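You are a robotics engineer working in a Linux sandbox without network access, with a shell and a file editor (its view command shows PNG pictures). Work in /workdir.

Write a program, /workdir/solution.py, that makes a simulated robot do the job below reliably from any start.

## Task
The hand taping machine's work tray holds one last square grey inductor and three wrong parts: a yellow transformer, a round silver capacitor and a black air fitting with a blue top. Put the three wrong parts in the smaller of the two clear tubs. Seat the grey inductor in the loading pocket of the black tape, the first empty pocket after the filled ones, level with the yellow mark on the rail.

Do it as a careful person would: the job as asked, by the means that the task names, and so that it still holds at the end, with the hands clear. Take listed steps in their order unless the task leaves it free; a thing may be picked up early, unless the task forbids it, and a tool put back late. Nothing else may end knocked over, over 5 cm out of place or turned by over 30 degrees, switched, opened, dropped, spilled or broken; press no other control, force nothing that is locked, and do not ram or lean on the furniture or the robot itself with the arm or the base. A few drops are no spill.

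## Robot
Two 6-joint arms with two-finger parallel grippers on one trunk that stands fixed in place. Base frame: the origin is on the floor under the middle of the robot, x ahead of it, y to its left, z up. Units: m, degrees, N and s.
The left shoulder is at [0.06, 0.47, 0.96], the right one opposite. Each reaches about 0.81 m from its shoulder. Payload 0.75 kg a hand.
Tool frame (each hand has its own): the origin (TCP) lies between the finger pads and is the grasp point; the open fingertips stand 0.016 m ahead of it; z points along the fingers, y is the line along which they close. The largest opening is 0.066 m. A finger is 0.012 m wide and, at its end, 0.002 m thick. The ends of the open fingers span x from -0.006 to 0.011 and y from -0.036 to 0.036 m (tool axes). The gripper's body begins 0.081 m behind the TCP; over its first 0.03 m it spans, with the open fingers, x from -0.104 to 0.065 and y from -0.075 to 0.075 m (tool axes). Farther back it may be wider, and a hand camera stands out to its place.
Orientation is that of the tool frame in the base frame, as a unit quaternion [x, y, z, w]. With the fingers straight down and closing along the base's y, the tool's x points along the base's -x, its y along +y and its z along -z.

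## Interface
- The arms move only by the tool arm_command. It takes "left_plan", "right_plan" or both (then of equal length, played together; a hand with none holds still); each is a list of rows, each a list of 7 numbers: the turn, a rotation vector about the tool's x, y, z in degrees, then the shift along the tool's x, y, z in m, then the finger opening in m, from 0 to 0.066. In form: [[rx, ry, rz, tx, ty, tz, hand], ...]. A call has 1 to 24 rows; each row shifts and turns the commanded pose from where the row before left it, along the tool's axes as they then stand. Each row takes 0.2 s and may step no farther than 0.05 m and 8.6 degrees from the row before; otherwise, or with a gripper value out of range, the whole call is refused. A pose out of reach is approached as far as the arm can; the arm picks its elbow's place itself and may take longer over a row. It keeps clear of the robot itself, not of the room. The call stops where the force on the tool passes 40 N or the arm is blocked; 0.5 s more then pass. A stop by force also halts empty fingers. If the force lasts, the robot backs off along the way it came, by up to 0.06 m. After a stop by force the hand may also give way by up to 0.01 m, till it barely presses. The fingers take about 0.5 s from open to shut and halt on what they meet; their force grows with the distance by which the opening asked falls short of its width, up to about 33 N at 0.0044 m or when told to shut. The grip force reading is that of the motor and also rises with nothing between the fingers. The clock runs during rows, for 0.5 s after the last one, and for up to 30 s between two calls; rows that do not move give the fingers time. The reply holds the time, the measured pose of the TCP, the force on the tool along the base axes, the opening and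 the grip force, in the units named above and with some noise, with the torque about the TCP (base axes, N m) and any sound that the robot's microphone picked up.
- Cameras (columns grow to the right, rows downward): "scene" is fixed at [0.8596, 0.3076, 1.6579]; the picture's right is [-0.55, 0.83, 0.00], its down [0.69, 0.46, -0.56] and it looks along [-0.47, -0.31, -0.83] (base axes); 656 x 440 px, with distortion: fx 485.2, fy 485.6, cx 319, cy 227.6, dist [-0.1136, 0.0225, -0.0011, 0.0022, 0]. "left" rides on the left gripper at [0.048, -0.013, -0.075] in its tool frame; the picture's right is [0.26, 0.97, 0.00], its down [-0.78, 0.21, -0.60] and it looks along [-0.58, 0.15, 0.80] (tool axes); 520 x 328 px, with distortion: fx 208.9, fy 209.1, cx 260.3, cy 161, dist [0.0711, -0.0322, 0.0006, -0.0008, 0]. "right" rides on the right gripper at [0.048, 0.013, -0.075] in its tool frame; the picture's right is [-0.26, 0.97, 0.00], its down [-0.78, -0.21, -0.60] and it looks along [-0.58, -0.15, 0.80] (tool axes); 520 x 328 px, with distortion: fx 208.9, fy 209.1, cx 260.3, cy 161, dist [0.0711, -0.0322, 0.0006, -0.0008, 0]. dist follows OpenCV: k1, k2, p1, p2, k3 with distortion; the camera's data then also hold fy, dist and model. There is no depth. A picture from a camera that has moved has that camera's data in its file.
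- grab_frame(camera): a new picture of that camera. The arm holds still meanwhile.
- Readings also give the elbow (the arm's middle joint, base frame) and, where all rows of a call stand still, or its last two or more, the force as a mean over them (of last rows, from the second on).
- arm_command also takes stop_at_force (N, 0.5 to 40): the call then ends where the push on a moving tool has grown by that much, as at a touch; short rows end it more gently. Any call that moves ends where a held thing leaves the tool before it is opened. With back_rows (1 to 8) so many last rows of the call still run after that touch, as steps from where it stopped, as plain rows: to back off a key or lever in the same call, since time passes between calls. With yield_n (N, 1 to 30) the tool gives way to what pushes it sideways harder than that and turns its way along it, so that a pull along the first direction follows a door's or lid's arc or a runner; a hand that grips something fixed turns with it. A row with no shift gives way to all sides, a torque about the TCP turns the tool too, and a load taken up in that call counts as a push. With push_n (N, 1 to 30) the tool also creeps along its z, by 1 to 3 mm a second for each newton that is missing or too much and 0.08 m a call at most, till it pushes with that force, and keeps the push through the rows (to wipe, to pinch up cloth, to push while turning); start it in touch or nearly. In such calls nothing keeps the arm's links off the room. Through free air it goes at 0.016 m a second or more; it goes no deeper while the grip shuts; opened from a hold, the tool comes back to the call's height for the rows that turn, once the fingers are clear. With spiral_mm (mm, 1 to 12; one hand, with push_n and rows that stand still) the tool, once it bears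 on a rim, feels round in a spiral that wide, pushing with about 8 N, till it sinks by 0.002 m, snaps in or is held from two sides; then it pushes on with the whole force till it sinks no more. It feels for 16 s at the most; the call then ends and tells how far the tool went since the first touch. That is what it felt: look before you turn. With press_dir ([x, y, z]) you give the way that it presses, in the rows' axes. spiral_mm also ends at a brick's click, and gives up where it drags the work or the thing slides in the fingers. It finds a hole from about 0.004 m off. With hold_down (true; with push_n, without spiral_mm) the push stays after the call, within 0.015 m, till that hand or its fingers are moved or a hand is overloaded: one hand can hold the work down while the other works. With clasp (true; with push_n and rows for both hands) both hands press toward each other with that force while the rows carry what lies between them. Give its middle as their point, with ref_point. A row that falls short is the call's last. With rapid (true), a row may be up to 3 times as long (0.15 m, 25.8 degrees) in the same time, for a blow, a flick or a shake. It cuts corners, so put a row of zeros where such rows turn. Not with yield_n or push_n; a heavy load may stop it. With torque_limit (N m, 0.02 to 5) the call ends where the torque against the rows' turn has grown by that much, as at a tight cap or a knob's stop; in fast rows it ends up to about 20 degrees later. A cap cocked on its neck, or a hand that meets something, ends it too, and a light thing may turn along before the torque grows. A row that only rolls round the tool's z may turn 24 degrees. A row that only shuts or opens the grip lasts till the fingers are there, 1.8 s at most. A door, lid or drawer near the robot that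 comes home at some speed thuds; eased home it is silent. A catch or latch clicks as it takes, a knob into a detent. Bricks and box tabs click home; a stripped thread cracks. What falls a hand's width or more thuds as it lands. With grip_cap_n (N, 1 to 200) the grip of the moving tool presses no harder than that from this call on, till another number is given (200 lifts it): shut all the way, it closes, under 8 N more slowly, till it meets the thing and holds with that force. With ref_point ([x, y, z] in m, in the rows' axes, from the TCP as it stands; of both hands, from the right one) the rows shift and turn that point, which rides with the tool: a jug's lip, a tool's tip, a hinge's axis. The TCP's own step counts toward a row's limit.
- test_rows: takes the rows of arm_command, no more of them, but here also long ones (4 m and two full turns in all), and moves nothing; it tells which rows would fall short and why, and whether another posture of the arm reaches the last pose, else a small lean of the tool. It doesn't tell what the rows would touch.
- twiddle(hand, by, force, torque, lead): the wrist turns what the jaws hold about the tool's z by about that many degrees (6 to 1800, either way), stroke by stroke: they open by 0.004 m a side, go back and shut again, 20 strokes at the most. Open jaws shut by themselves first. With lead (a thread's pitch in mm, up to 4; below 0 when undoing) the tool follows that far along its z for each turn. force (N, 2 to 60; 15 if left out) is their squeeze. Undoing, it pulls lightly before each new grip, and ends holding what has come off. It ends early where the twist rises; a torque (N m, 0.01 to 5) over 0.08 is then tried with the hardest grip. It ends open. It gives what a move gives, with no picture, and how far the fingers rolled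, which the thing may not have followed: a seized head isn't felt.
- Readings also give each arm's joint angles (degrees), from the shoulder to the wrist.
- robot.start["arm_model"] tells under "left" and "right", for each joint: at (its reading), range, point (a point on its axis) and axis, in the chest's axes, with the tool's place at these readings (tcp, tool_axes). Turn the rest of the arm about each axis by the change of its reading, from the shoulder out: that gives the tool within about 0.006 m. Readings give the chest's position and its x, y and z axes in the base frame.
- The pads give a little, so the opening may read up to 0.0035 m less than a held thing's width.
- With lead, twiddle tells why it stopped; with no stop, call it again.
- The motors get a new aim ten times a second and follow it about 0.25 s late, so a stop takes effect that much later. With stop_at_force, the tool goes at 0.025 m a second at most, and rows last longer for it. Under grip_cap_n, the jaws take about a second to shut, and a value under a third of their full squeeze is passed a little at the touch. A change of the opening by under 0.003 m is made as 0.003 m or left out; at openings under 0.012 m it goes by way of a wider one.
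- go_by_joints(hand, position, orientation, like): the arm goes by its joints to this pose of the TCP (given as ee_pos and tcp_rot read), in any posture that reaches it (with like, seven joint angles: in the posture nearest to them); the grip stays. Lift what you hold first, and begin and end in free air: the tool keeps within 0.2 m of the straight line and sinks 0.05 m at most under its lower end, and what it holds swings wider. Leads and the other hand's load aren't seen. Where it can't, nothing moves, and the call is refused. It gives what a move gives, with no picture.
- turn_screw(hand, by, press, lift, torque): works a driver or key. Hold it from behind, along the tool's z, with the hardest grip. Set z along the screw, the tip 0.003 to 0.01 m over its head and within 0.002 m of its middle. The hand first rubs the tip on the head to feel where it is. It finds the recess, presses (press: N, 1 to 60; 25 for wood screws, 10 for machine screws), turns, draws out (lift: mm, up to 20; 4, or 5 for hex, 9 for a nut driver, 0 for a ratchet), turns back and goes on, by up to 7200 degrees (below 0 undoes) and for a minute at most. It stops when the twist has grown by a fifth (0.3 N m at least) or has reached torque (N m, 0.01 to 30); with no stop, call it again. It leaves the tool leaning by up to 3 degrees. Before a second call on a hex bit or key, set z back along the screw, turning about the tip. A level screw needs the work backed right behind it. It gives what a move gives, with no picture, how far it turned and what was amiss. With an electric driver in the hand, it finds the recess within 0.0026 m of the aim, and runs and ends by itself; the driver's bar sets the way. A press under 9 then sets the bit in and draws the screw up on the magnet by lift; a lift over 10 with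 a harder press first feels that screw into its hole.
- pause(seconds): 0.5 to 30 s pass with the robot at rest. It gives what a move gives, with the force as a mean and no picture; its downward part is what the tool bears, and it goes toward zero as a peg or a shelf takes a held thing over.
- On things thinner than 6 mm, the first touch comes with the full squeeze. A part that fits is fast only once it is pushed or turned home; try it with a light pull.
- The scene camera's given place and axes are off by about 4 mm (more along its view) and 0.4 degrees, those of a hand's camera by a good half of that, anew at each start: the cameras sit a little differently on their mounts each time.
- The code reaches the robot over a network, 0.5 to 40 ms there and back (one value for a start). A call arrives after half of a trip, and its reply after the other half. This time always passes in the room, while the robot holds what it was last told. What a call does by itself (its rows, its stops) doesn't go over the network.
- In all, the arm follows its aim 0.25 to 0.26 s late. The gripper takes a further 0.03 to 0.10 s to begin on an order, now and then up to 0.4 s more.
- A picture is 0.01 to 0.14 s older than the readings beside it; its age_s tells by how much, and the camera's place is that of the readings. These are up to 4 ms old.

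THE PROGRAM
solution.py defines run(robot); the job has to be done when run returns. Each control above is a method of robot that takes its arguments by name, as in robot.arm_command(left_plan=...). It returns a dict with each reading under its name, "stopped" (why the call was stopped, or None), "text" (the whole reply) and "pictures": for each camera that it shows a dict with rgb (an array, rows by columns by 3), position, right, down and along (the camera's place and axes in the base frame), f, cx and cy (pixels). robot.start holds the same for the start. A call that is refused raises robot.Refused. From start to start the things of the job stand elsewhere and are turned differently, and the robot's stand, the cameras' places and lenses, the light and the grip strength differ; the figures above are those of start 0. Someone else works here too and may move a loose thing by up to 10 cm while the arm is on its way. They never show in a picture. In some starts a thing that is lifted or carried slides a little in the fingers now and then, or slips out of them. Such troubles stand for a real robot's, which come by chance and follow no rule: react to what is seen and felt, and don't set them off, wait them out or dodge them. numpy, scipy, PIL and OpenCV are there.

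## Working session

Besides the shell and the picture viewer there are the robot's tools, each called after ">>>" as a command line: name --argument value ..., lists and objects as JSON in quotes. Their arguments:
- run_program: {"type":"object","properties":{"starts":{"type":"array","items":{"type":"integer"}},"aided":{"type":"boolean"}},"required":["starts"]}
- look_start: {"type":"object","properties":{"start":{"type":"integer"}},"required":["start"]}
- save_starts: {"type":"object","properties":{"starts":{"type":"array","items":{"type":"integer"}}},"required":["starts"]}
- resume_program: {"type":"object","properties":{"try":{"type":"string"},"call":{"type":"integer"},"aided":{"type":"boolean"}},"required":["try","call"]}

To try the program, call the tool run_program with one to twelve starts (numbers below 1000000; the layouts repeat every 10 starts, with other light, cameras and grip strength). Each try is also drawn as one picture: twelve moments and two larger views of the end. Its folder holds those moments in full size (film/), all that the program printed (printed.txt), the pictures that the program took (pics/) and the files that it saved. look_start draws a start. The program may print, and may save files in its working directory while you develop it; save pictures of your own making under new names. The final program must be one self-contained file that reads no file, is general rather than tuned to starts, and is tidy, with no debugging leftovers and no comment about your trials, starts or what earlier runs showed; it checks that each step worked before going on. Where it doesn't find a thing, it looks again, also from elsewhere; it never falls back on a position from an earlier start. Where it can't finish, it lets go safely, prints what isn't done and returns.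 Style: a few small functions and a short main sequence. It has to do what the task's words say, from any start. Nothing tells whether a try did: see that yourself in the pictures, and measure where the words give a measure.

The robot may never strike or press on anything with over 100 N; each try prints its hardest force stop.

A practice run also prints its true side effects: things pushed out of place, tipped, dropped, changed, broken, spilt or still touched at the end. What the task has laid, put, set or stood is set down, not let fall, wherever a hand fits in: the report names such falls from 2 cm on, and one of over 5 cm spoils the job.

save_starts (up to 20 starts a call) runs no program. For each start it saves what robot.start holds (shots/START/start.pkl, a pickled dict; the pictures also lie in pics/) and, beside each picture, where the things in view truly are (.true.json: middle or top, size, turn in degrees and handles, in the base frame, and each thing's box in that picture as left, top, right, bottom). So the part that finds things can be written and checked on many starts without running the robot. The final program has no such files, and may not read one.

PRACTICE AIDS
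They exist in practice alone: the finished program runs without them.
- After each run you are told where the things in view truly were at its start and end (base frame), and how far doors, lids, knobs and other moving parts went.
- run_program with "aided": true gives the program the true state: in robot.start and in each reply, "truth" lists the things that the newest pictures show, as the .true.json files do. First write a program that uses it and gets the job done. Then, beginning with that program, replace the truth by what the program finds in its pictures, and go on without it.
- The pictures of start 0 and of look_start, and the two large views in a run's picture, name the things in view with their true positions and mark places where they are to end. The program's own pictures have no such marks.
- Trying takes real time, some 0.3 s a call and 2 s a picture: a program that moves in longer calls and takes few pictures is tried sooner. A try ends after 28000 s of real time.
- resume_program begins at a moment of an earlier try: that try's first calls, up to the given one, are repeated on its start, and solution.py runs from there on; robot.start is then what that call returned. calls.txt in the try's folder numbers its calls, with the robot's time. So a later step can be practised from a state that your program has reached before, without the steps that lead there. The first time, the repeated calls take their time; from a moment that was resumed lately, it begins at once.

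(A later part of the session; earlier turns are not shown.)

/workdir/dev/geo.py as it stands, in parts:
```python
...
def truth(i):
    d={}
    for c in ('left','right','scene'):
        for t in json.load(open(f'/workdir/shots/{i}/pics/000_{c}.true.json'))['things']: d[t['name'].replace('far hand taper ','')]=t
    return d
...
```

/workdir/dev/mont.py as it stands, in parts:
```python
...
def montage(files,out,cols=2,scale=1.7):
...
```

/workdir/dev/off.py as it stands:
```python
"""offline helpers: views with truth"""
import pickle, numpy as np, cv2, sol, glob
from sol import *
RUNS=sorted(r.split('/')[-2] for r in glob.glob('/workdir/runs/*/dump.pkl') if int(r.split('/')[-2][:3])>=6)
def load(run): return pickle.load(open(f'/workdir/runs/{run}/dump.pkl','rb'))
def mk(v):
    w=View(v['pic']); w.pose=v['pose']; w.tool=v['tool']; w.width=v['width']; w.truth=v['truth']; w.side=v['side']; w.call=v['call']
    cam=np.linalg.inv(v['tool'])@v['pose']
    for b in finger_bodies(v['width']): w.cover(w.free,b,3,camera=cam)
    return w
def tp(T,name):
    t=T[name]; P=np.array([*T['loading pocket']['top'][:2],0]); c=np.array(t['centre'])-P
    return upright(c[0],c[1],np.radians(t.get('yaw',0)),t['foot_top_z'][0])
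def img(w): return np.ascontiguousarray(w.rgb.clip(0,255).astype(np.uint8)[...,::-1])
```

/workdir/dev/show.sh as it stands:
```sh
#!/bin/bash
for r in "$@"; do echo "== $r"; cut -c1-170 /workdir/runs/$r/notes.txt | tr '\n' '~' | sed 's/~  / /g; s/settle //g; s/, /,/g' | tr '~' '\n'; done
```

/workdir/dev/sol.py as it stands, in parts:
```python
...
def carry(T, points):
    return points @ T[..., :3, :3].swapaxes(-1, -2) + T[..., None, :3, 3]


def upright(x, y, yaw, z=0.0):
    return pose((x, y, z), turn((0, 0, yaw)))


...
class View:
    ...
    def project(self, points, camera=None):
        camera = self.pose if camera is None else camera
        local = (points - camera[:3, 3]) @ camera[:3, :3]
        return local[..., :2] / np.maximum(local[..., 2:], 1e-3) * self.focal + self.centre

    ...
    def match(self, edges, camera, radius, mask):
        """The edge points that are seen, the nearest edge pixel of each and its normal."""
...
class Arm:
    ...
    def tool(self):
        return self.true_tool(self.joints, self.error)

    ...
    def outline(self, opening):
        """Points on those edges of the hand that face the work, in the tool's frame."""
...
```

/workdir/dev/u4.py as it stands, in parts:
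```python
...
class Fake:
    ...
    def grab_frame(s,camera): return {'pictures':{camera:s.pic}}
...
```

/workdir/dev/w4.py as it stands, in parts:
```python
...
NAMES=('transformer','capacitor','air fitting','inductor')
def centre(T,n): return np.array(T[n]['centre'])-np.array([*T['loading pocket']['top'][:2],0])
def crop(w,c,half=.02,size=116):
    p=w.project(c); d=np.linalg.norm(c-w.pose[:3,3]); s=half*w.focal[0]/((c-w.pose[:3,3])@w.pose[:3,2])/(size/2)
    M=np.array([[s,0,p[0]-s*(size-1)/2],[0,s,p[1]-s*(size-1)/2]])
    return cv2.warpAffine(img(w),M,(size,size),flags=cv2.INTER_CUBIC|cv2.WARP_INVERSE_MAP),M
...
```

View /workdir/runs/011_start10/film.png

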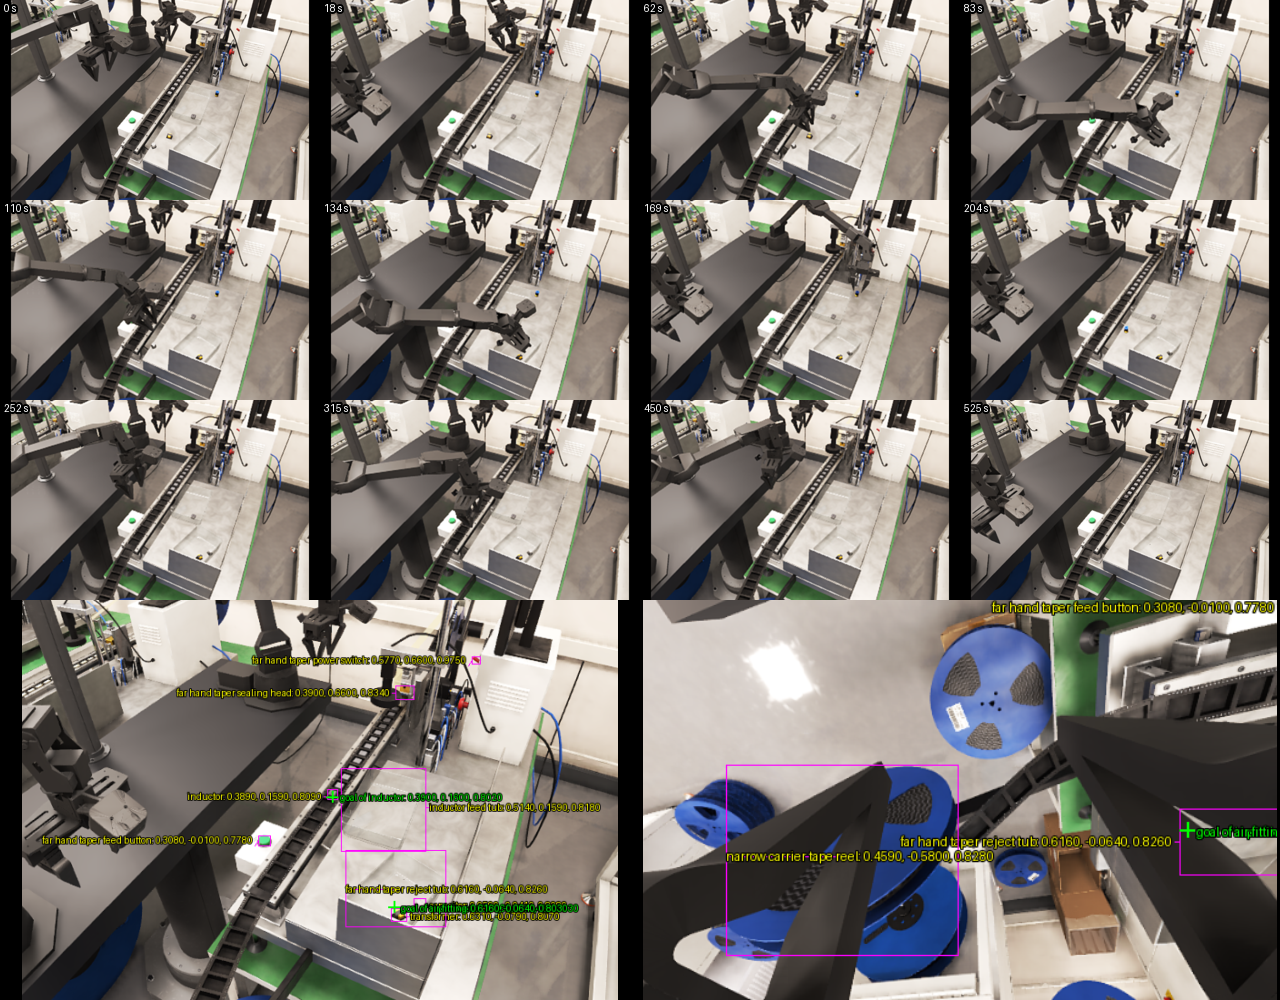

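```bash
cd /workdir/dev; ./show.sh 011_start8 011_start21; cat v1.py; cat u10.py; cat mont.py; cat w4.py
```

```text
== 011_start8
left cal [0.7,0.3,-0.1,-1.6,-0.1,6.9] [5.6,-8.6,3.9,-0.6,-0.2,-1.0] 874 834
right cal [-1.1,-0.1,0.3,2.6,-2.9,0.6] [-6.1,-7.4,2.5,0.8,1.4,-2.2] 642 507
small tub [0.231,-0.2,1.475] 44.7 err(0.0,0.0,0)
large tub [0.161,0.034,1.641] 44.0 err(1.0,1.0,0) see tra r0 s0.96 [0.097,-0.137] 69 err(0.0,0.5,-1) see air r0 s0.90 [0.18,0.166] 30 err(2.0,1.5,9) see ind r0 s0.87 [0.19,-0.025] 10 err(0.5,1.0,4) see cap r0 s1.16 [0.141,-0.243] 30 err(0.5,-0.5,-4)
pick right transformer h69 t33 l0 r0.530 see tra r0 s0.86 [0.098,-0.141] 71 err(0.5,-3.5,1) [-1.3,0.2,-0.8] see tra r0 s0.94 [0.098,-0.141] 69 err(0.5,-3.5,-1) [-1.1,-0.8,-2.0] gripped 17.0
put right transformer small tub [0.244,-0.215,0.809] cost 14.494 h-7 t36 l10 r0.588 [-0.9,0.3,-2.7] tub [1.0,0.0,-0.5] 28.3 28.1 err(1.0,0.0,-0) see tra r0 s1.01 [0.243,-0.213] 169 err(0.5,0.0,-1)
pick right capacitor h8 t33 l0 r0.500 see cap r0 s1.03 [0.137,-0.245] 34 err(-3.5,-2.0,0) [0.8,-0.1,0.3] see cap r0 s0.96 [0.138,-0.243] 32 err(-2.5,-0.5,-2) [1.0,-0.9,-0.0] gripped 15.5
put right capacitor small tub [0.248,-0.167,0.809] cost 28.052 h-7 t40 l20 r0.592 [1.0,0.1,-1.0] tub [0.0,0.0,-0.5] 29.1 29.0 err(0.0,0.0,-0) see tra r0 s1.02 [0.242,-0.212] 171 err(0.0,0.5,1) see cap r0 s1.05 [0.249,-0.163] 11 err(-1.0,-0.5,2)
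pick left air fitting h-60 t26 l-0 r0.542 see air r0 s0.92 [0.179,0.163] -3 err(1.0,-1.5,-24) [0.6,0.7,-2.9] see air r0 s0.91 [0.18,0.162] -24 err(1.5,-2.0,-45) [3.8,0.1,14.3] [3.7,-2.0,12.7] [-5.5,-9.0,-3.4] gripped 10.0
put left air fitting relay [0.08,-0.102,0.798] cost 4.209 h-45 t33 l0 r0.583 [1.0,0.6,0.2] see air r0 s0.90 [0.077,-0.098] 3 err(2.0,-1.0,-31)
pick right air fitting h15 t33 l-0 r0.542 see air r0 s0.90 [0.071,-0.099] 23 err(-4.0,-2.5,-11) [0.5,-1.5,3.2] see air r0 s0.89 [0.071,-0.1] 40 err(-4.5,-3.5,6) [0.5,1.0,0.5] gripped 13.3
put right air fitting small tub [0.249,-0.237,0.815] cost 33.742 h-22 t40 l10 r0.593 [1.7,-0.5,1.9] tub [0.0,0.0,-0.5] 28.8 28.8 err(0.0,0.0,-0) see air r1 s0.94 [0.256,-0.224] 165 err(-1.5,0.5,-2 LYING) see tra r0 s0.99 [0.241,-0.211] 173 err(0.0,0.0,2) see cap r0 s1.11 [0.249,-0.163] 11 err(-1.0,0.0,2)
pick left inductor h-65 t46 l-0 r0.587 see ind r0 s0.97 [0.189,-0.024] 10 err(0.0,1.5,3) [1.6,-0.5,3.0] see ind r0 s1.00 [0.188,-0.022] 10 err(-1.0,3.5,3) [-0.7,1.3,-3.8] [-1.1,0.2,-3.7] [-0.8,0.3,-0.6] gripped 17.0
put left inductor pocket [0.0,0.0,0.807] cost 6.247 h-89 t36 l0 r0.476 [-0.5,1.5,-2.4]
== 011_start21
left cal [-0.3,0.8,-0.5,0.3,1.1,1.6] [2.7,-4.9,7.0,1.3,-2.5,-3.7] 838 809
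right cal [-0.9,0.8,-1.7,2.8,-0.3,-1.0] [-7.5,-5.7,0.1,-0.3,-0.6,-5.6] 599 509
small tub [0.23,-0.167,0.044] 41.0 err(0.0,0.0,-0)
large tub [0.161,0.021,1.649] 44.8 err(1.0,1.0,1) see tra r0 s0.98 [0.111,-0.131] 105 err(0.0,0.0,-2) see air r0 s0.93 [0.194,0.169] 27 err(2.0,2.5,-17) see ind r0 s0.94 [0.19,-0.038] 13 err(0.5,0.0,7) see cap r3 s0.49 [0.285,-0.219] 26 err(202.0,41.0,8) see cap r0 s1.00 [0.084,-0.26] 15 err(1.0,0.0,-3)
pick left transformer h15 t36 l0 r0.571 see tra r0 s1.02 [0.113,-0.129] 107 err(2.0,2.0,0) [-1.4,-0.5,1.3] see tra r0 s1.07 [0.114,-0.128] 107 err(2.5,2.5,0) [0.2,-1.9,2.1] gripped 20.8
put left transformer small tub [0.203,-0.182,0.828] cost 65.942 h-22 t40 l-10 r0.590 [1.2,-1.3,0.5]
STOPPED stopped in row 4 (left hand): the force on the tool passed its limit at 40 N (the readings [0.198,-0.176,0.856] 0.032 tub [0.0,0.0,0.5] 26.3 26.3 err(0.0,0.0,0) see tra r0 s1.04 [0.199,-0.18] 64 err(0.0,0.0,2)
pick right capacitor h8 t33 l0 r0.474 see cap r0 s0.16 [0.071,-0.246] 8 err(-91.5,-5.0,-16)
small tub [0.23,-0.167,0.044] 38.1 err(0.0,0.0,-0)
large tub [0.161,0.02,1.632] 43.3 err(1.0,0.0,-0) see air r0 s0.93 [0.194,0.168] 70 err(2.0,2.0,26) see tra r0 s0.86 [0.2,-0.179] 62 err(1.0,0.5,0) see ind r0 s0.94 [0.189,-0.038] 9 err(0.0,0.0,3) see cap r0 s1.00 [0.163,-0.24] 24 err(0.5,0.5,-0)
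pick right capacitor h83 t33 l0 r0.562 see cap r0 s0.93 [0.163,-0.243] 24 err(0.5,-2.0,-0) [-0.0,-0.3,1.6] see cap r0 s0.96 [0.163,-0.242] 26 err(0.5,-1.5,2) [-2.1,1.5,1.6] [-0.7,0.7,0.2] gripped 15.4
put right capacitor small tub [0.215,-0.154,0.815] cost 41.039 h0 t40 l20 r0.592 [-0.8,-0.1,-1.6] tub [0.0,0.0,-0.0] 28.0 28.0 err(0.0,0.0,-0) see tra r0 s0.92 [0.2,-0.179] 60 err(0.5,0.5,-2) see cap r1 s0.71 [0.222,-0.157] 15 err(-1.5,0.0,3 LYING) see cap r3 s0.43 [0.283,-0.212] -12 err(59.5,-55.5,-24 LYING) see cap r3 s0.50 [0.288,-0.325] -2 err(64.5,-168.0,-14 LYING) see cap r1 s0.45 [0.259,-0.207] -174 err(36.0,-50.0,-6 LYING) see cap r1 s0.41 [0.164,-0.148] 90 err(-59.5,8.5,-12 LYING) see cap r0 s0.53 [0.169,-0.207] -4 err(-54.0,-50.0,-16 LYING) see cap r1 s0.58 [0.224,-0.316] 180 err(0.5,-159.5,-12 LYING) see cap r3 s0.45 [0.187,-0.066] 28 err(-36.5,91.0,16 LYING) see cap r1 s0.54 [0.146,0.205] -71 err(-77.0,362.0,7 LYING) see cap r1 s0.71 [0.222,-0.157] 15 err(-1.5,0.0,3 LYING)
pick left air fitting h0 t30 l-0 r0.447 see air r0 s0.95 [0.194,0.169] 36 err(1.5,3.0,-8) [-0.6,-1.1,-2.1] see air r0 s0.93 [0.195,0.169] 31 err(2.5,3.0,-13) [-0.9,-1.3,-1.2] gripped 16.2
put left air fitting small tub [0.196,-0.19,0.828] cost 70.305 h-7 t36 l-20 r0.593 [-2.3,0.6,-5.0] tub [0.0,0.0,-0.0] 25.2 25.2 err(0.0,0.0,-0) see tra r0 s1.03 [0.202,-0.175] 69 err(-0.5,0.5,1) see air r0 s0.94 [0.198,-0.205] 3 err(1.0,0.0,-15) see cap r1 s1.00 [0.221,-0.155] 11 err(-2.0,2.0,-1 LYING)
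pick left inductor h-73 t33 l-0 r0.543 see ind r0 s1.06 [0.189,-0.034] 7 err(-0.5,3.5,1) [-0.8,-0.3,-1.4] see ind r0 s1.05 [0.188,-0.034] 9 err(-1.0,4.0,3) [-0.6,0.2,-2.1] gripped 16.8
put left inductor pocket [0.0,0.0,0.807] cost 2.377 h-90 t30 l-0 r0.391 [0.6,0.8,-0.1]
import pickle,sys,numpy as np
np.set_printoptions(precision=1,suppress=True,linewidth=220)
run,a,b=sys.argv[1],int(sys.argv[2]),int(sys.argv[3])
D=pickle.load(open(f'/workdir/runs/{run}/dump.pkl','rb'))
for i,(n,k,r) in enumerate(D['log'],1):
    if a<=i<=b:
        s='left' if 'left_plan' in k else 'right' if 'right_plan' in k else k.get('camera')
        if n=='grab_frame':
            t={x['name'].replace('far hand taper ',''):x for x in r.get('truth',[])}
            print(i,'pic',s,{m[:6]:(np.array(t[m]['centre'])*1e3).round().tolist() for m in ('reject tub',) if m in t});continue
        print(i,s[0],len(k[s+'_plan']),'pos',np.array(r[s+'_ee_pos'])*1e3,'F',np.array(r[s+'_ft_force']),'q',np.array(r[s+'_joint angles']),'w%.1f'%(r[s+'_width']*1e3),'STOP' if r['stopped'] else '')
from sol import *
import pickle,sys
np.set_printoptions(precision=1,suppress=True,linewidth=200)
for run in sys.argv[1:]:
    D=pickle.load(open(f'/workdir/runs/{run}/dump.pkl','rb')); print(run)
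    for v in D['views'][8:]:
        T=v['truth']; P=np.array([*T['loading pocket']['top'][:2],0]); tool=v['tool']
        n=min(('transformer','capacitor','air fitting','inductor'),key=lambda n:np.linalg.norm(T[n]['centre']-P-tool[:3,3]))
        c=np.array(T[n]['centre'])-P; d=tool[:3,:3].T@(c-tool[:3,3])-(PAD_X,0,TIP)
        if np.linalg.norm(d)<.018: print(v['call'],v['side'][0],n[:5],'w%.1f'%(v['width']*1e3),'inhand',d*1e3,'at',c*1e3,'yaw %.0f'%((T[n].get('yaw',0)-np.degrees(yaw_of(tool))+45)%90-45),'tilt',T[n].get('tilt'),'tool t%.0f'%np.degrees(tilt_of(tool)),'tub',(np.array(T['reject tub']['centre'])-P)[:2]*1e3)
import sys, cv2, numpy as np
def montage(files,out,cols=2,scale=1.7):
    ims=[]
    for f in files:
        im=cv2.imread(f) if isinstance(f,str) else f
        ims.append(im)
    h=max(i.shape[0] for i in ims); w=max(i.shape[1] for i in ims)
    T=[]
    for f,im in zip(files,ims):
        t=np.zeros((h,w,3),np.uint8); t[:im.shape[0],:im.shape[1]]=im
        t=cv2.resize(t,None,fx=scale,fy=scale,interpolation=cv2.INTER_CUBIC)
        if isinstance(f,str): cv2.putText(t,'/'.join(f.split('/')[-3:]).replace('/pics',''),(4,14),0,0.5,(0,0,255),1)
        T.append(t)
    while len(T)%cols: T.append(np.zeros_like(T[0]))
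    cv2.imwrite(out,np.vstack([np.hstack(T[i:i+cols]) for i in range(0,len(T),cols)]))
if __name__=='__main__':
    montage(sys.argv[4:],sys.argv[1],int(sys.argv[2]),float(sys.argv[3]))
from off import *
import sys
NAMES=('transformer','capacitor','air fitting','inductor')
def centre(T,n): return np.array(T[n]['centre'])-np.array([*T['loading pocket']['top'][:2],0])
def crop(w,c,half=.02,size=116):
    p=w.project(c); d=np.linalg.norm(c-w.pose[:3,3]); s=half*w.focal[0]/((c-w.pose[:3,3])@w.pose[:3,2])/(size/2)
    M=np.array([[s,0,p[0]-s*(size-1)/2],[0,s,p[1]-s*(size-1)/2]])
    return cv2.warpAffine(img(w),M,(size,size),flags=cv2.INTER_CUBIC|cv2.WARP_INVERSE_MAP),M
if __name__=='__main__':
  rows={(n,k):[] for n in NAMES for k in (0,1)}
  for run in RUNS:
    V=[mk(v) for v in load(run)['views']]
    for n in NAMES:
        c=centre(V[7].truth,n)
        ok=[w for w in V[:8] if w.at(cv2.erode(w.free,np.ones((9,9))),w.project(c[None]))[0]]
        w=min(ok,key=lambda w:np.linalg.norm(c-w.pose[:3,3])); rows[n,0].append(crop(w,c)[0])
        w=min([w for w in V[8:] if w.width>.028],key=lambda w:abs(np.linalg.norm(centre(w.truth,n)-w.tool[:3,3])-.04)+(np.linalg.norm(centre(w.truth,n)-c)>.003)*.02); rows[n,1].append(crop(w,centre(w.truth,n))[0])
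  cv2.imwrite('/tmp/a.png',np.vstack([np.hstack(r) for r in rows.values()]))
```

```bash
cd /workdir/dev; cat > x1.py <<'E'
from w4 import *
np.set_printoptions(precision=1,suppress=True,linewidth=200)
rows=[]
for run in sys.argv[2:]:
    D=load(run); name=[n for n in NAMES if n.startswith(sys.argv[1])][0]
    for v in D['views'][10:]:
        c=centre(v['truth'],name)
        if np.linalg.norm(c-v['tool'][:3,3])<.035:
            w=mk(v); im=crop(w,w.tool[:3,3]+.008*w.tool[:3,2],.04,200)[0]
            cv2.putText(im,'%s c%d %s w%.1f'%(run[9:],v['call'],v['side'][0],v['width']*1e3),(2,12),0,.42,(0,0,255),1); rows.append(im)
            print(run,v['call'],v['side'],'w%.1f'%(v['width']*1e3),'part',c*1e3,v['truth'][name].get('tilt'),'inhand',(v['tool'][:3,:3].T@(c-v['tool'][:3,3]))*1e3)
while len(rows)%7: rows.append(rows[0]*0)
cv2.imwrite('/tmp/a.png',np.vstack([np.hstack(rows[i:i+7]) for i in range(0,len(rows),7)]))
E
python3 x1.py air 011_start10 011_start8 011_start13
```

```text
011_start10 112 left w16.2 part [199. 130. 836.] 0 inhand [9.  0.3 9.5]
011_start10 117 left w16.2 part [  79. -178.  844.] 0 inhand [ 9.2  0.  11.2]
011_start10 120 left w16.2 part [  81. -176.  809.] 0 inhand [ 9.1  0.3 11.4]
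011_start10 132 right w32.1 part [  82. -176.  807.] 0 inhand [18.1 -0.1 24.5]
011_start8 106 left w31.8 part [178. 164. 807.] 0 inhand [13.8 -0.1 24. ]
011_start8 112 left w9.6 part [163. 170. 814.] 2 inhand [16.  -0.3  1.5]
011_start8 117 left w9.6 part [ 71. -96. 844.] 8 inhand [17.1 -0.5  1.6]
011_start8 120 left w9.6 part [ 74. -96. 809.] 7 inhand [17.1 -0.1  1.8]
011_start8 134 right w31.8 part [ 75. -97. 807.] 0 inhand [13.3  2.9 30.5]
011_start8 138 right w13.3 part [ 74. -96. 832.] 0 inhand [ 0.6  2.  13.6]
011_start8 141 right w13.3 part [ 142. -245.  992.] 13 inhand [ 5.2 -1.2 16.6]
011_start8 144 right w13.3 part [ 156. -272.  992.] 14 inhand [ 3.9 -1.6 17.1]
011_start8 148 right w13.3 part [ 243. -242.  861.] 10 inhand [ 4.3 -0.1 17.2]
011_start8 151 right w13.3 part [ 255. -239.  826.] 10 inhand [ 5.1 -0.8 16.2]
011_start13 142 left w31.9 part [ 80. 182. 807.] 0 inhand [12.9 -3.1 25.3]
011_start13 146 left w16.3 part [ 80. 182. 838.] 0 inhand [ 7.1 -1.4 10. ]
011_start13 151 left w16.3 part [  76. -164.  847.] 0 inhand [ 6.4 -0.4  8.8]
011_start13 154 left w16.3 part [  79. -162.  810.] 0 inhand [6.4 0.3 8.9]
011_start13 167 right w31.9 part [  78. -163.  807.] 0 inhand [22.1  0.5 26.2]
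011_start13 171 right w16.1 part [  76. -164.  832.] 1 inhand [ 9.  -0.3  7.9]
011_start13 174 right w16.1 part [ 146. -258.  996.] 13 inhand [9.9 0.8 5.4]
011_start13 177 right w16.1 part [ 164. -285.  993.] 14 inhand [9.3 0.8 7.5]
011_start13 180 right w16.1 part [ 214. -212.  871.] 8 inhand [ 8.8 -0.2  7.1]
011_start13 183 right w15.9 part [ 227. -207.  839.] 8 inhand [ 9.3 -0.   6.6]
```

View /tmp/a.png

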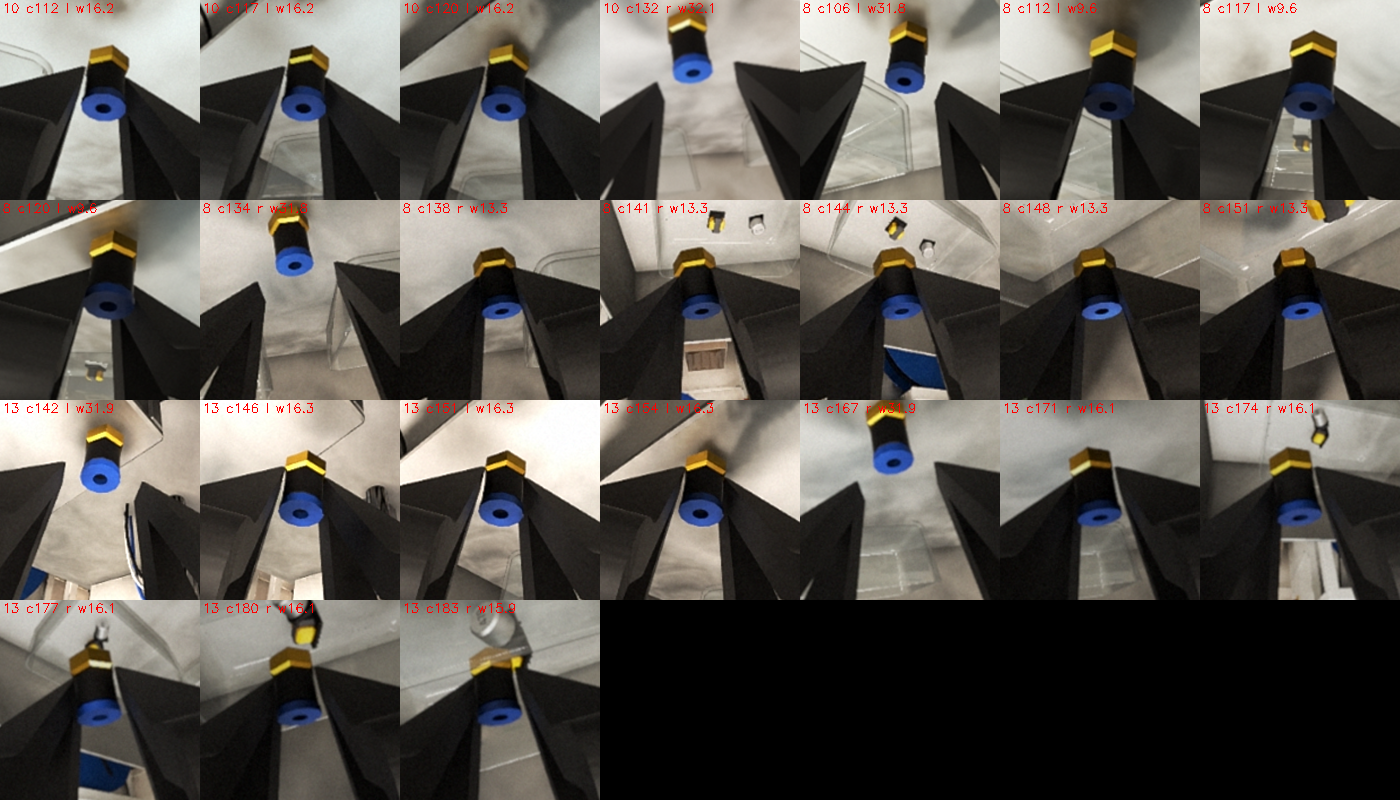

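```bash
cd /workdir/dev; python3 v1.py 011_start8 100 113; python3 v1.py 011_start10 128 137
```

```text
100 r 1 pos [ 274.  -346.7 1047.2] F [-8.3 -5.6 -7.3] q [ 31.5 -19.2   0.  112.3  -1.9  89.9  29.9] w65.9 
101 l 4 pos [ 263.4  356.9 1095.2] F [-6.2  4.  -9.4] q [ 28.1 -22.7   0.  106.    1.1  98.   21.8] w31.8 
102 l 20 pos [ 573.   245.5 1098.4] F [-26.1   6.3 -13.6] q [ 16.7  31.3   0.   41.3  19.9  87.9 -47.5] w31.8 
103 l 15 pos [620.7 226.2 864.7] F [-17.    6.2   2.1] q [ 17.5  45.3   0.   61.6  22.9  55.  -58.4] w31.8 
104 pic left {'reject': [671.0, -140.0, 826.0]}
105 l 7 pos [620.6 225.1 835. ] F [-0.4  1.   4.7] q [ 17.7  47.3   0.   63.7  24.1  50.7 -60.3] w31.8 
106 pic left {'reject': [671.0, -140.0, 826.0]}
107 l 4 pos [624.4 224.1 834. ] F [-2.   0.5  9.8] q [ 17.7  47.6   0.   63.7  24.5  49.4 -61.3] w31.8 
108 l 4 pos [624.3 222.1 832.4] F [-14.4   4.1  13. ] q [ 17.9  47.7   0.   63.7  24.6  49.  -60.8] w31.8 
109 l 4 pos [615.2 214.9 816.3] F [ 5.  -2.6 20.2] q [ 18.9  49.1   0.   63.7  23.8  49.5 -61.2] w31.8 
110 l 2 pos [613.6 213.9 816. ] F [-20.6   3.   15.5] q [ 18.9  49.2   0.   63.6  24.1  50.1 -61. ] w10.0 
111 l 7 pos [611.6 220.6 822.5] F [-0.7 -3.  -8.3] q [ 18.5  48.7   0.   62.8  22.7  52.9 -59.3] w9.6 
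112 pic left {'reject': [671.0, -140.0, 826.0]}
113 l 6 pos [613.  226.4 880.8] F [-0.9 -0.5 -8.5] q [ 17.9  44.1   0.   59.8  20.9  59.9 -56. ] w9.6 
128 r 24 pos [471.8 -20.8 859.1] F [-11.1 -13.    2.4] q [ 50.9  39.2   0.   75.9 -18.1  35.5  34.2] w32.1 
129 r 1 pos [470.5 -20.3 861.4] F [13.3 17.3 -4.3] q [ 50.9  38.8   0.   76.2 -17.4  35.3  35.1] w32.1 
130 pic right {'reject': [616.0, -64.0, 826.0]}
131 r 7 pos [474.4 -19.4 837. ] F [-1.9 -2.3  5. ] q [ 51.   41.6   0.   76.3 -20.7  32.4  37.7] w32.1 
132 pic right {'reject': [616.0, -64.0, 826.0]}
133 r 5 pos [475.9 -20.  820.5] F [-0.1  1.7  5.5] q [ 50.8  43.4   0.   76.3 -21.5  30.8  39.1] w32.1 
134 r 2 pos [476.6 -19.1 820.8] F [2.1 3.9 6.2] q [ 50.7  43.4   0.   76.4 -21.7  30.1  39.2] w14.4 
135 r 7 pos [475.9 -20.4 848.7] F [-1.2 -1.9 -1.4] q [ 50.6  40.6   0.   75.5 -18.5  34.1  35.8] w0.0 STOP
136 r 7 pos [475.5 -20.2 892.4] F [ 0.1 -1.4 -8.7] q [ 50.5  36.9   0.   73.4 -15.9  39.6  32.5] w15.0 
137 r 24 pos [ 272.6 -345.8 1051.4] F [9.1 7.1 4.5] q [ 28.7 -22.8   0.  114.5   1.9  86.2  29.7] w66.0 
```

```bash
cd /workdir/dev; cat > x2.py <<'E'
from w4 import *
from mont import montage
D=load('011_start8'); V=[mk(v) for v in D['views']]
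v=[w for w in V if w.call==106][0]
class R: start=D['start']
mach=upright(*v.truth['loading pocket']['top'][:2],0)
arm=Arm(R,'left',mach,D['start'])
pts=carry(v.tool,arm.outline(.032))
print(v.tool.round(3)); print(pts[pts[:,1].argsort()[-12:]].round(3))
ims=[]
for w in V[:5]+[x for x in V if x.call in(104,)]:
    im=cv2.resize(img(w),None,fx=1.25,fy=1.25)
    for p in w.project(pts): cv2.circle(im,tuple((p*1.25).astype(int)),1,(0,0,255),-1)
    ims.append(im)
montage(ims,'/tmp/a.png',2,1)
E
python3 x2.py; ls /workdir/runs/011_start8/film
```

```text
[[-0.45   0.865  0.223  0.179]
 [ 0.774  0.502 -0.385  0.163]
 [-0.445 -0.001 -0.895  0.835]
 [ 0.     0.     0.     1.   ]]
[[0.189 0.229 0.888]
 [0.11  0.232 0.879]
 [0.19  0.232 0.89 ]
 [0.23  0.234 0.899]
 [0.133 0.235 0.876]
 [0.197 0.236 0.89 ]
 [0.204 0.24  0.89 ]
 [0.226 0.241 0.895]
 [0.129 0.243 0.879]
 [0.21  0.244 0.89 ]
 [0.223 0.247 0.892]
 [0.217 0.248 0.89 ]]
00_0s.png
01_18s.png
02_39s.png
03_70s.png
04_93s.png
05_112s.png
06_129s.png
07_160s.png
08_190s.png
09_229s.png
10_272s.png
11_315s.png
```

View /tmp/a.png

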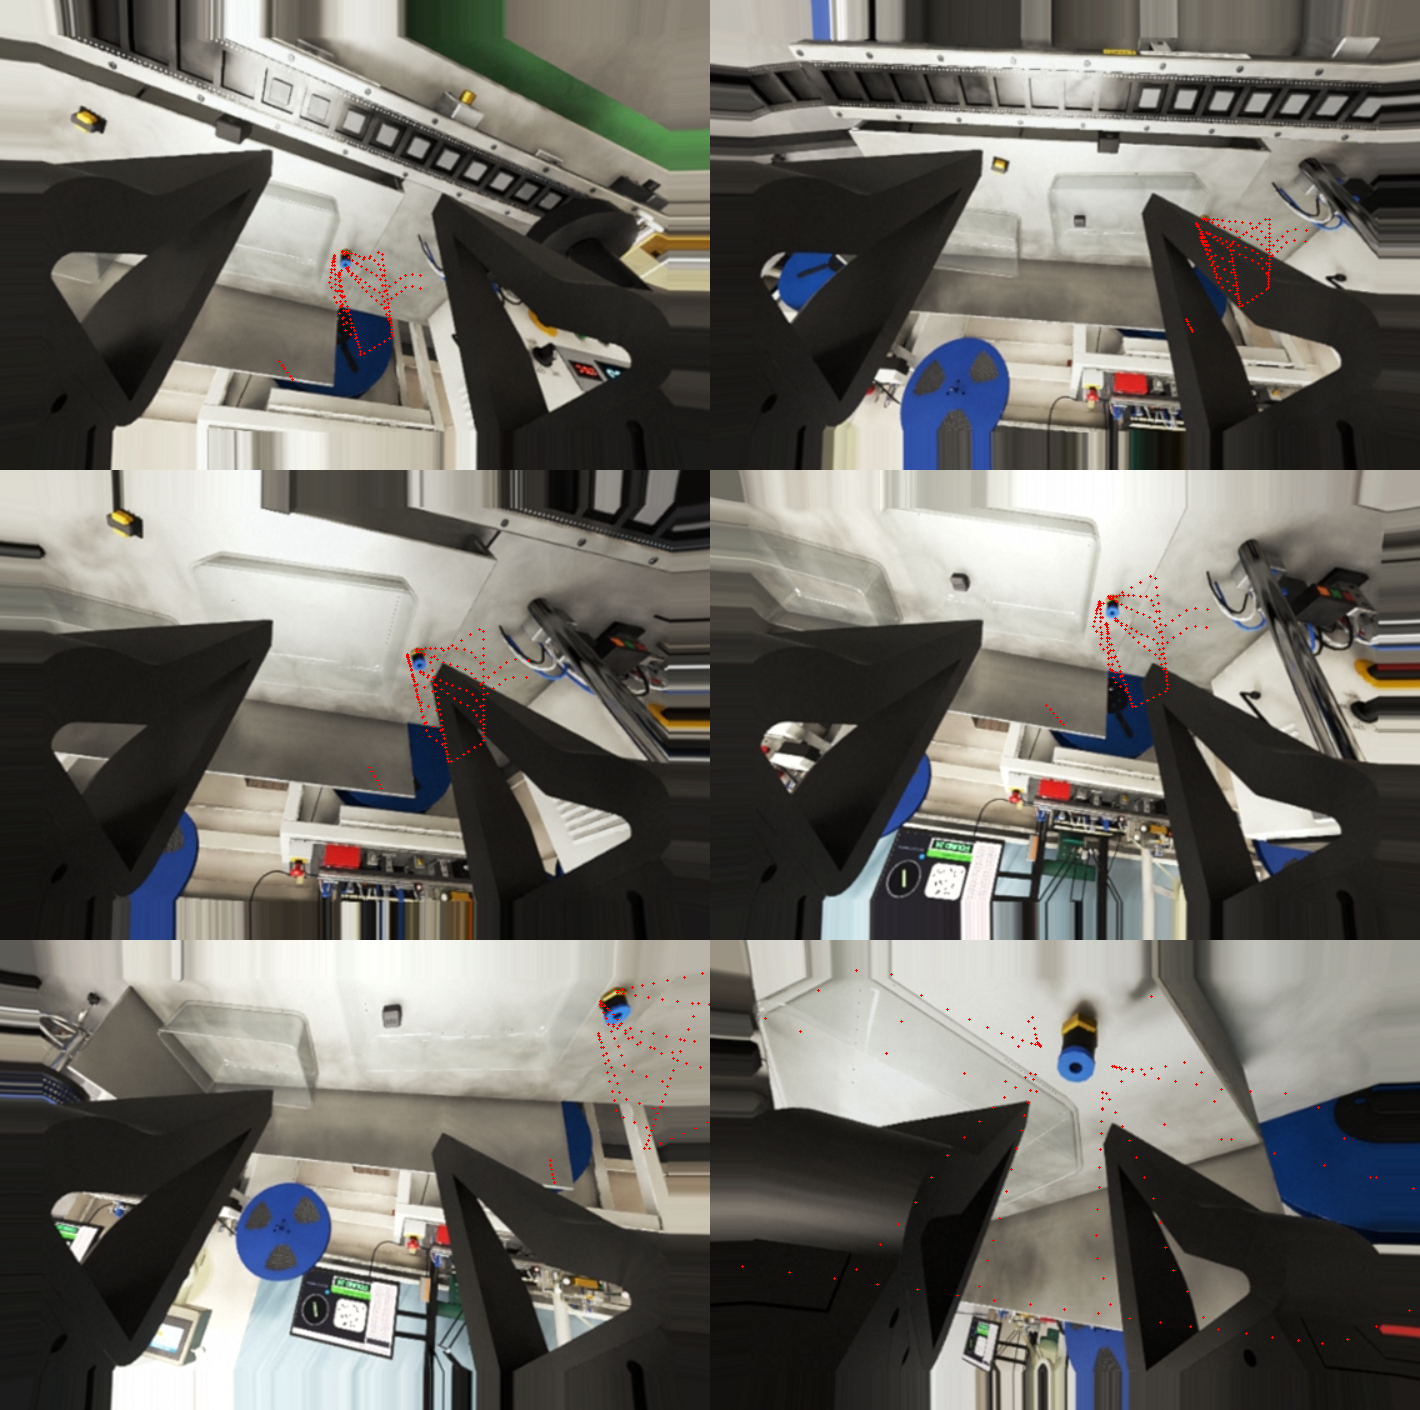

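```bash
cd /workdir; cp solution.py dev/stub.py; sed -n 100,112p runs/011_start8/calls.txt | cut -c1-200; cat > solution.py <<'E'
import cv2, numpy as np
def run(robot):
    s=robot.start
    print({k:v for k,v in s.items() if k.startswith('left')})
    for c in ('scene','left','right'):
        cv2.imwrite(c+'_x.png',robot.grab_frame(camera=c)['pictures'][c]['rgb'][...,::-1])
    r=robot.pause(seconds=1); print(r['text'])
E
```

```text
100 160.3 s arm_command
101 161.7 s arm_command
102 166.2 s arm_command
103 169.8 s arm_command
104 169.8 s grab_frame
105 171.8 s arm_command
106 171.8 s grab_frame
107 173.3 s arm_command
108 174.7 s arm_command
109 176.0 s arm_command
110 177.3 s arm_command
111 179.2 s arm_command
112 179.2 s grab_frame
```

>>> resume_program --try "011_start8" --call 108

```text
start 8: the program ran to its end; ended at 176 s after 4 calls; force stops 0; side effects: none; picture: runs/012_start8/film.png
truly, at the start (base frame, m): transformer middle [0.537, -0.078, 0.803], turned 70.0 degrees; far hand taper reject tub middle [0.671, -0.14, 0.826], turned 84.0 degrees; capacitor middle [0.58, -0.183, 0.804], turned -56.0 degrees; air fitting middle [0.618, 0.224, 0.807], turned 21.0 degrees; inductor middle [0.629, 0.034, 0.807], turned -84.0 degrees; far hand taper loading pocket top [0.44, 0.06, 0.802], turned -90.0 degrees; far hand taper feed button middle [0.358, -0.11, 0.778], slid to -0.0 (shut 0.0, open 0.004); inductor feed tub middle [0.6, 0.093, 0.818], turned -86.0 degrees
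truly, at the end (base frame, m): transformer middle [0.682, -0.153, 0.807], turned -10.0 degrees; far hand taper reject tub middle [0.671, -0.14, 0.826], turned 84.0 degrees; capacitor middle [0.69, -0.103, 0.808], turned -81.0 degrees; air fitting middle [0.618, 0.224, 0.807], turned 21.0 degrees; inductor middle [0.629, 0.034, 0.807], turned -84.0 degrees; far hand taper loading pocket top [0.44, 0.06, 0.802], turned -90.0 degrees; inductor feed tub middle [0.6, 0.093, 0.818], turned -86.0 degrees; far hand taper heat dial middle [0.629, 0.55, 0.885], turned to 140.0 degrees (shut 0.0, open 210.0); far hand taper feed button middle [0.358, -0.11, 0.778], slid to -0.0 (shut 0.0, open 0.004); far hand taper power switch middle [0.627, 0.56, 0.975], turned to 25.0 degrees (shut -25.0, open 25.0); far hand taper emergency stop button middle [0.613, 0.61, 0.81], slid to 0.0 (shut 0.0, open 0.012)
truly, parts that move: far hand taper feed button slides from 0 (shut) to 4 (open) mm: -0 at the start, -0 to -0 on the way, -0 at the end; far hand taper sealing head slides from 0 (shut) to 11 (open) mm: -0 at the start, -0 to -0 on the way, -0 at the end; far hand taper power switch turns from -25 (shut) to 25 (open) degrees: 25 at the start, 25 to 25 on the way, 25 at the end; far hand taper heat dial turns from 0 (shut) to 210 (open) degrees: 140 at the start, 140 to 140 on the way, 140 at the end; far hand taper emergency stop button slides from 0 (shut) to 12 (open) mm: 0 at the start, 0 to 0 on the way, 0 at the end
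{'left_ee_pos': [0.6243, 0.222, 0.8325], 'left_tcp_rot': [0.524, 0.815, -0.109, 0.222], 'left_ft_force': [-16.2, 6.1, 13.0], 'left_torque': [-0.11, -0.01, 0.03], 'left_width': 0.0318, 'left_gripper_force': 0.1, 'left_joint angles': [17.9, 47.7, 0.0, 63.7, 24.6, 49.0, -60.8], 'left_elbow': [0.3087, 0.3902, 1.1181], "left joints allow a turn about the tool's z of": [110.0, -230.0]}
time: 176.3
left_ee_pos: [0.6201, 0.2165, 0.8253]
left_tcp_rot: [0.528, 0.814, -0.112, 0.215]
left_ft_force: [-7.7, -0.3, 10.7]
left_mean force: [-10.17, 1.05, 11.33]
left_torque: [-0.09, -0.06, 0.03]
left_width: 0.0318
left_gripper_force: 0.1
left_joint angles: [18.5, 48.4, 0.0, 63.7, 24.5, 49.0, -60.6]
left_elbow: [0.31, 0.3859, 1.1152]
right_ee_pos: [0.274, -0.3454, 1.0483]
right_tcp_rot: [-0.014, 0.999, -0.028, -0.013]
right_ft_force: [-2.7, -2.3, -1.0]
right_mean force: [-3.0, -2.36, -1.13]
right_torque: [0.12, -0.09, 0.04]
right_width: 0.0659
right_gripper_force: 0.1
right_joint angles: [31.8, -19.0, 0.0, 112.0, -1.9, 90.0, 30.1]
right_elbow: [0.0251, -0.4922, 1.2631]
the left forearm leant on something, up to 24 N
chest position: [-0.0001, -0.0003, 0.9601]
chest axes: [[1.0, 0.0, 0.0003], [0.0, 1.0, 0.0005], [-0.0003, -0.0005, 1.0]]
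```

```bash
cd /workdir; cp dev/stub.py solution.py; cd dev; cat > x3.py <<'E'
from off import *
import sys,re
for run in (sys.argv[1:] or RUNS):
    D=load(run)
    for i,(n,k,r) in enumerate(D['log'],1):
        for l in r['text'].split('\n'):
            if not re.match(r'(time|left_|right_|chest|stopped in|left joints|right joints|picture|Picture)',l) and n!='grab_frame': print(run,i,n,l[:170])
E
python3 x3.py | head -60; python3 -c "
import cv2
im=cv2.imread('/workdir/runs/012_start8/scene_x.png'); cv2.imwrite('/tmp/a.png',cv2.resize(im[0:260,230:620],None,fx=3.2,fy=3.2,interpolation=cv2.INTER_CUBIC))"
```

```text
007_start1 35 arm_command right hand out of reach, approached as far as the arm can: row 1 (row 1: the arm is stretched; short by 0.0 m and 4.0 degrees)
007_start1 80 arm_command stops so far: 1, the hardest at 40 N
007_start1 82 arm_command stops so far: 1, the hardest at 40 N
007_start1 84 arm_command stops so far: 1, the hardest at 40 N
007_start1 86 arm_command stops so far: 1, the hardest at 40 N
007_start1 88 arm_command stops so far: 1, the hardest at 40 N
007_start1 89 arm_command stops so far: 1, the hardest at 40 N
007_start1 91 arm_command stops so far: 1, the hardest at 40 N
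007_start1 92 arm_command stops so far: 1, the hardest at 40 N
007_start1 94 arm_command stops so far: 1, the hardest at 40 N
007_start1 95 arm_command stops so far: 1, the hardest at 40 N
007_start1 97 arm_command stops so far: 1, the hardest at 40 N
007_start1 98 arm_command stops so far: 1, the hardest at 40 N
007_start1 99 arm_command stops so far: 1, the hardest at 40 N
007_start1 101 arm_command stops so far: 1, the hardest at 40 N
007_start8 64 arm_command the left forearm leant on something, up to 9 N
007_start8 65 arm_command the left forearm leant on something, up to 12 N
007_start8 66 arm_command the left forearm leant on something, up to 13 N
007_start8 68 arm_command the left forearm leant on something, up to 10 N
007_start8 69 arm_command the left forearm leant on something, up to 8 N
008_start13 37 arm_command stops so far: 1, the hardest at 40 N
008_start13 38 arm_command stops so far: 2, the hardest at 40 N
008_start13 40 arm_command stops so far: 2, the hardest at 40 N
008_start13 41 arm_command stops so far: 3, the hardest at 40 N
008_start13 42 arm_command stops so far: 3, the hardest at 40 N
008_start13 44 arm_command stops so far: 4, the hardest at 40 N
008_start13 46 arm_command stops so far: 4, the hardest at 40 N
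008_start13 47 arm_command stops so far: 4, the hardest at 40 N
008_start13 49 arm_command stops so far: 4, the hardest at 40 N
008_start13 51 arm_command stops so far: 4, the hardest at 40 N
008_start13 53 arm_command stops so far: 4, the hardest at 40 N
008_start13 54 arm_command stops so far: 4, the hardest at 40 N
008_start13 55 arm_command stops so far: 4, the hardest at 40 N
008_start13 57 arm_command stops so far: 4, the hardest at 40 N
008_start13 58 arm_command stops so far: 4, the hardest at 40 N
008_start13 60 arm_command stops so far: 4, the hardest at 40 N
008_start13 61 arm_command stops so far: 4, the hardest at 40 N
008_start13 63 arm_command stops so far: 4, the hardest at 40 N
008_start13 64 arm_command stops so far: 4, the hardest at 40 N
008_start13 65 arm_command stops so far: 4, the hardest at 40 N
008_start13 66 arm_command stops so far: 4, the hardest at 40 N
008_start13 67 arm_command stops so far: 4, the hardest at 40 N
008_start13 68 arm_command stops so far: 4, the hardest at 40 N
008_start13 70 arm_command stops so far: 4, the hardest at 40 N
008_start13 71 arm_command stops so far: 4, the hardest at 40 N
008_start13 72 arm_command stops so far: 4, the hardest at 40 N
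008_start13 74 arm_command stops so far: 4, the hardest at 40 N
008_start13 76 arm_command stops so far: 4, the hardest at 40 N
008_start13 78 arm_command stops so far: 4, the hardest at 40 N
008_start13 79 arm_command stops so far: 4, the hardest at 40 N
008_start13 80 arm_command stops so far: 4, the hardest at 40 N
008_start13 82 arm_command stops so far: 4, the hardest at 40 N
008_start13 83 arm_command stops so far: 4, the hardest at 40 N
008_start13 85 arm_command stops so far: 4, the hardest at 40 N
008_start13 86 arm_command stops so far: 4, the hardest at 40 N
008_start13 88 arm_command stops so far: 4, the hardest at 40 N
008_start13 89 arm_command stops so far: 4, the hardest at 40 N
008_start13 90 arm_command stops so far: 4, the hardest at 40 N
008_start13 91 arm_command stops so far: 4, the hardest at 40 N
008_start13 92 arm_command stops so far: 4, the hardest at 40 NTraceback (most recent call last):
  File "/workdir/dev/x3.py", line 7, in <module>
    if not re.match(r'(time|left_|right_|chest|stopped in|left joints|right joints|picture|Picture)',l) and n!='grab_frame': print(run,i,n,l[:170])
                                                                                                                             ~~~~~^^^^^^^^^^^^^^^^^
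BrokenPipeError: [Errno 32] Broken pipe
```

```bash
cd /workdir/dev; sed -i "s/chest|stopped in/chest|stops so far|stopped in/" x3.py; python3 x3.py | head -60
```

```text
007_start1 35 arm_command right hand out of reach, approached as far as the arm can: row 1 (row 1: the arm is stretched; short by 0.0 m and 4.0 degrees)
007_start8 64 arm_command the left forearm leant on something, up to 9 N
007_start8 65 arm_command the left forearm leant on something, up to 12 N
007_start8 66 arm_command the left forearm leant on something, up to 13 N
007_start8 68 arm_command the left forearm leant on something, up to 10 N
007_start8 69 arm_command the left forearm leant on something, up to 8 N
010_start13 308 arm_command right hand out of reach, approached as far as the arm can: row 1 (row 1: the arm can't take that pose from this posture; short by 0.0 m and 6.0 degrees)
010_start13 353 arm_command right hand out of reach, approached as far as the arm can: row 1 (row 1: the arm can't take that pose from this posture; short by 0.0 m and 5.0 degrees)
010_start8 358 arm_command the left forearm leant on something, up to 15 N
010_start8 359 arm_command the left forearm leant on something, up to 25 N
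010_start8 360 arm_command the left forearm leant on something, up to 25 N
010_start8 361 arm_command the left forearm leant on something, up to 26 N
010_start8 362 arm_command the left forearm leant on something, up to 25 N
010_start8 364 arm_command the left forearm leant on something, up to 7 N
011_start10 135 arm_command heard: thud
011_start8 107 arm_command the left forearm leant on something, up to 12 N
011_start8 108 arm_command the left forearm leant on something, up to 23 N
011_start8 109 arm_command the left forearm leant on something, up to 27 N
011_start8 110 arm_command the left forearm leant on something, up to 18 N
011_start8 111 arm_command the left forearm leant on something, up to 10 N
```

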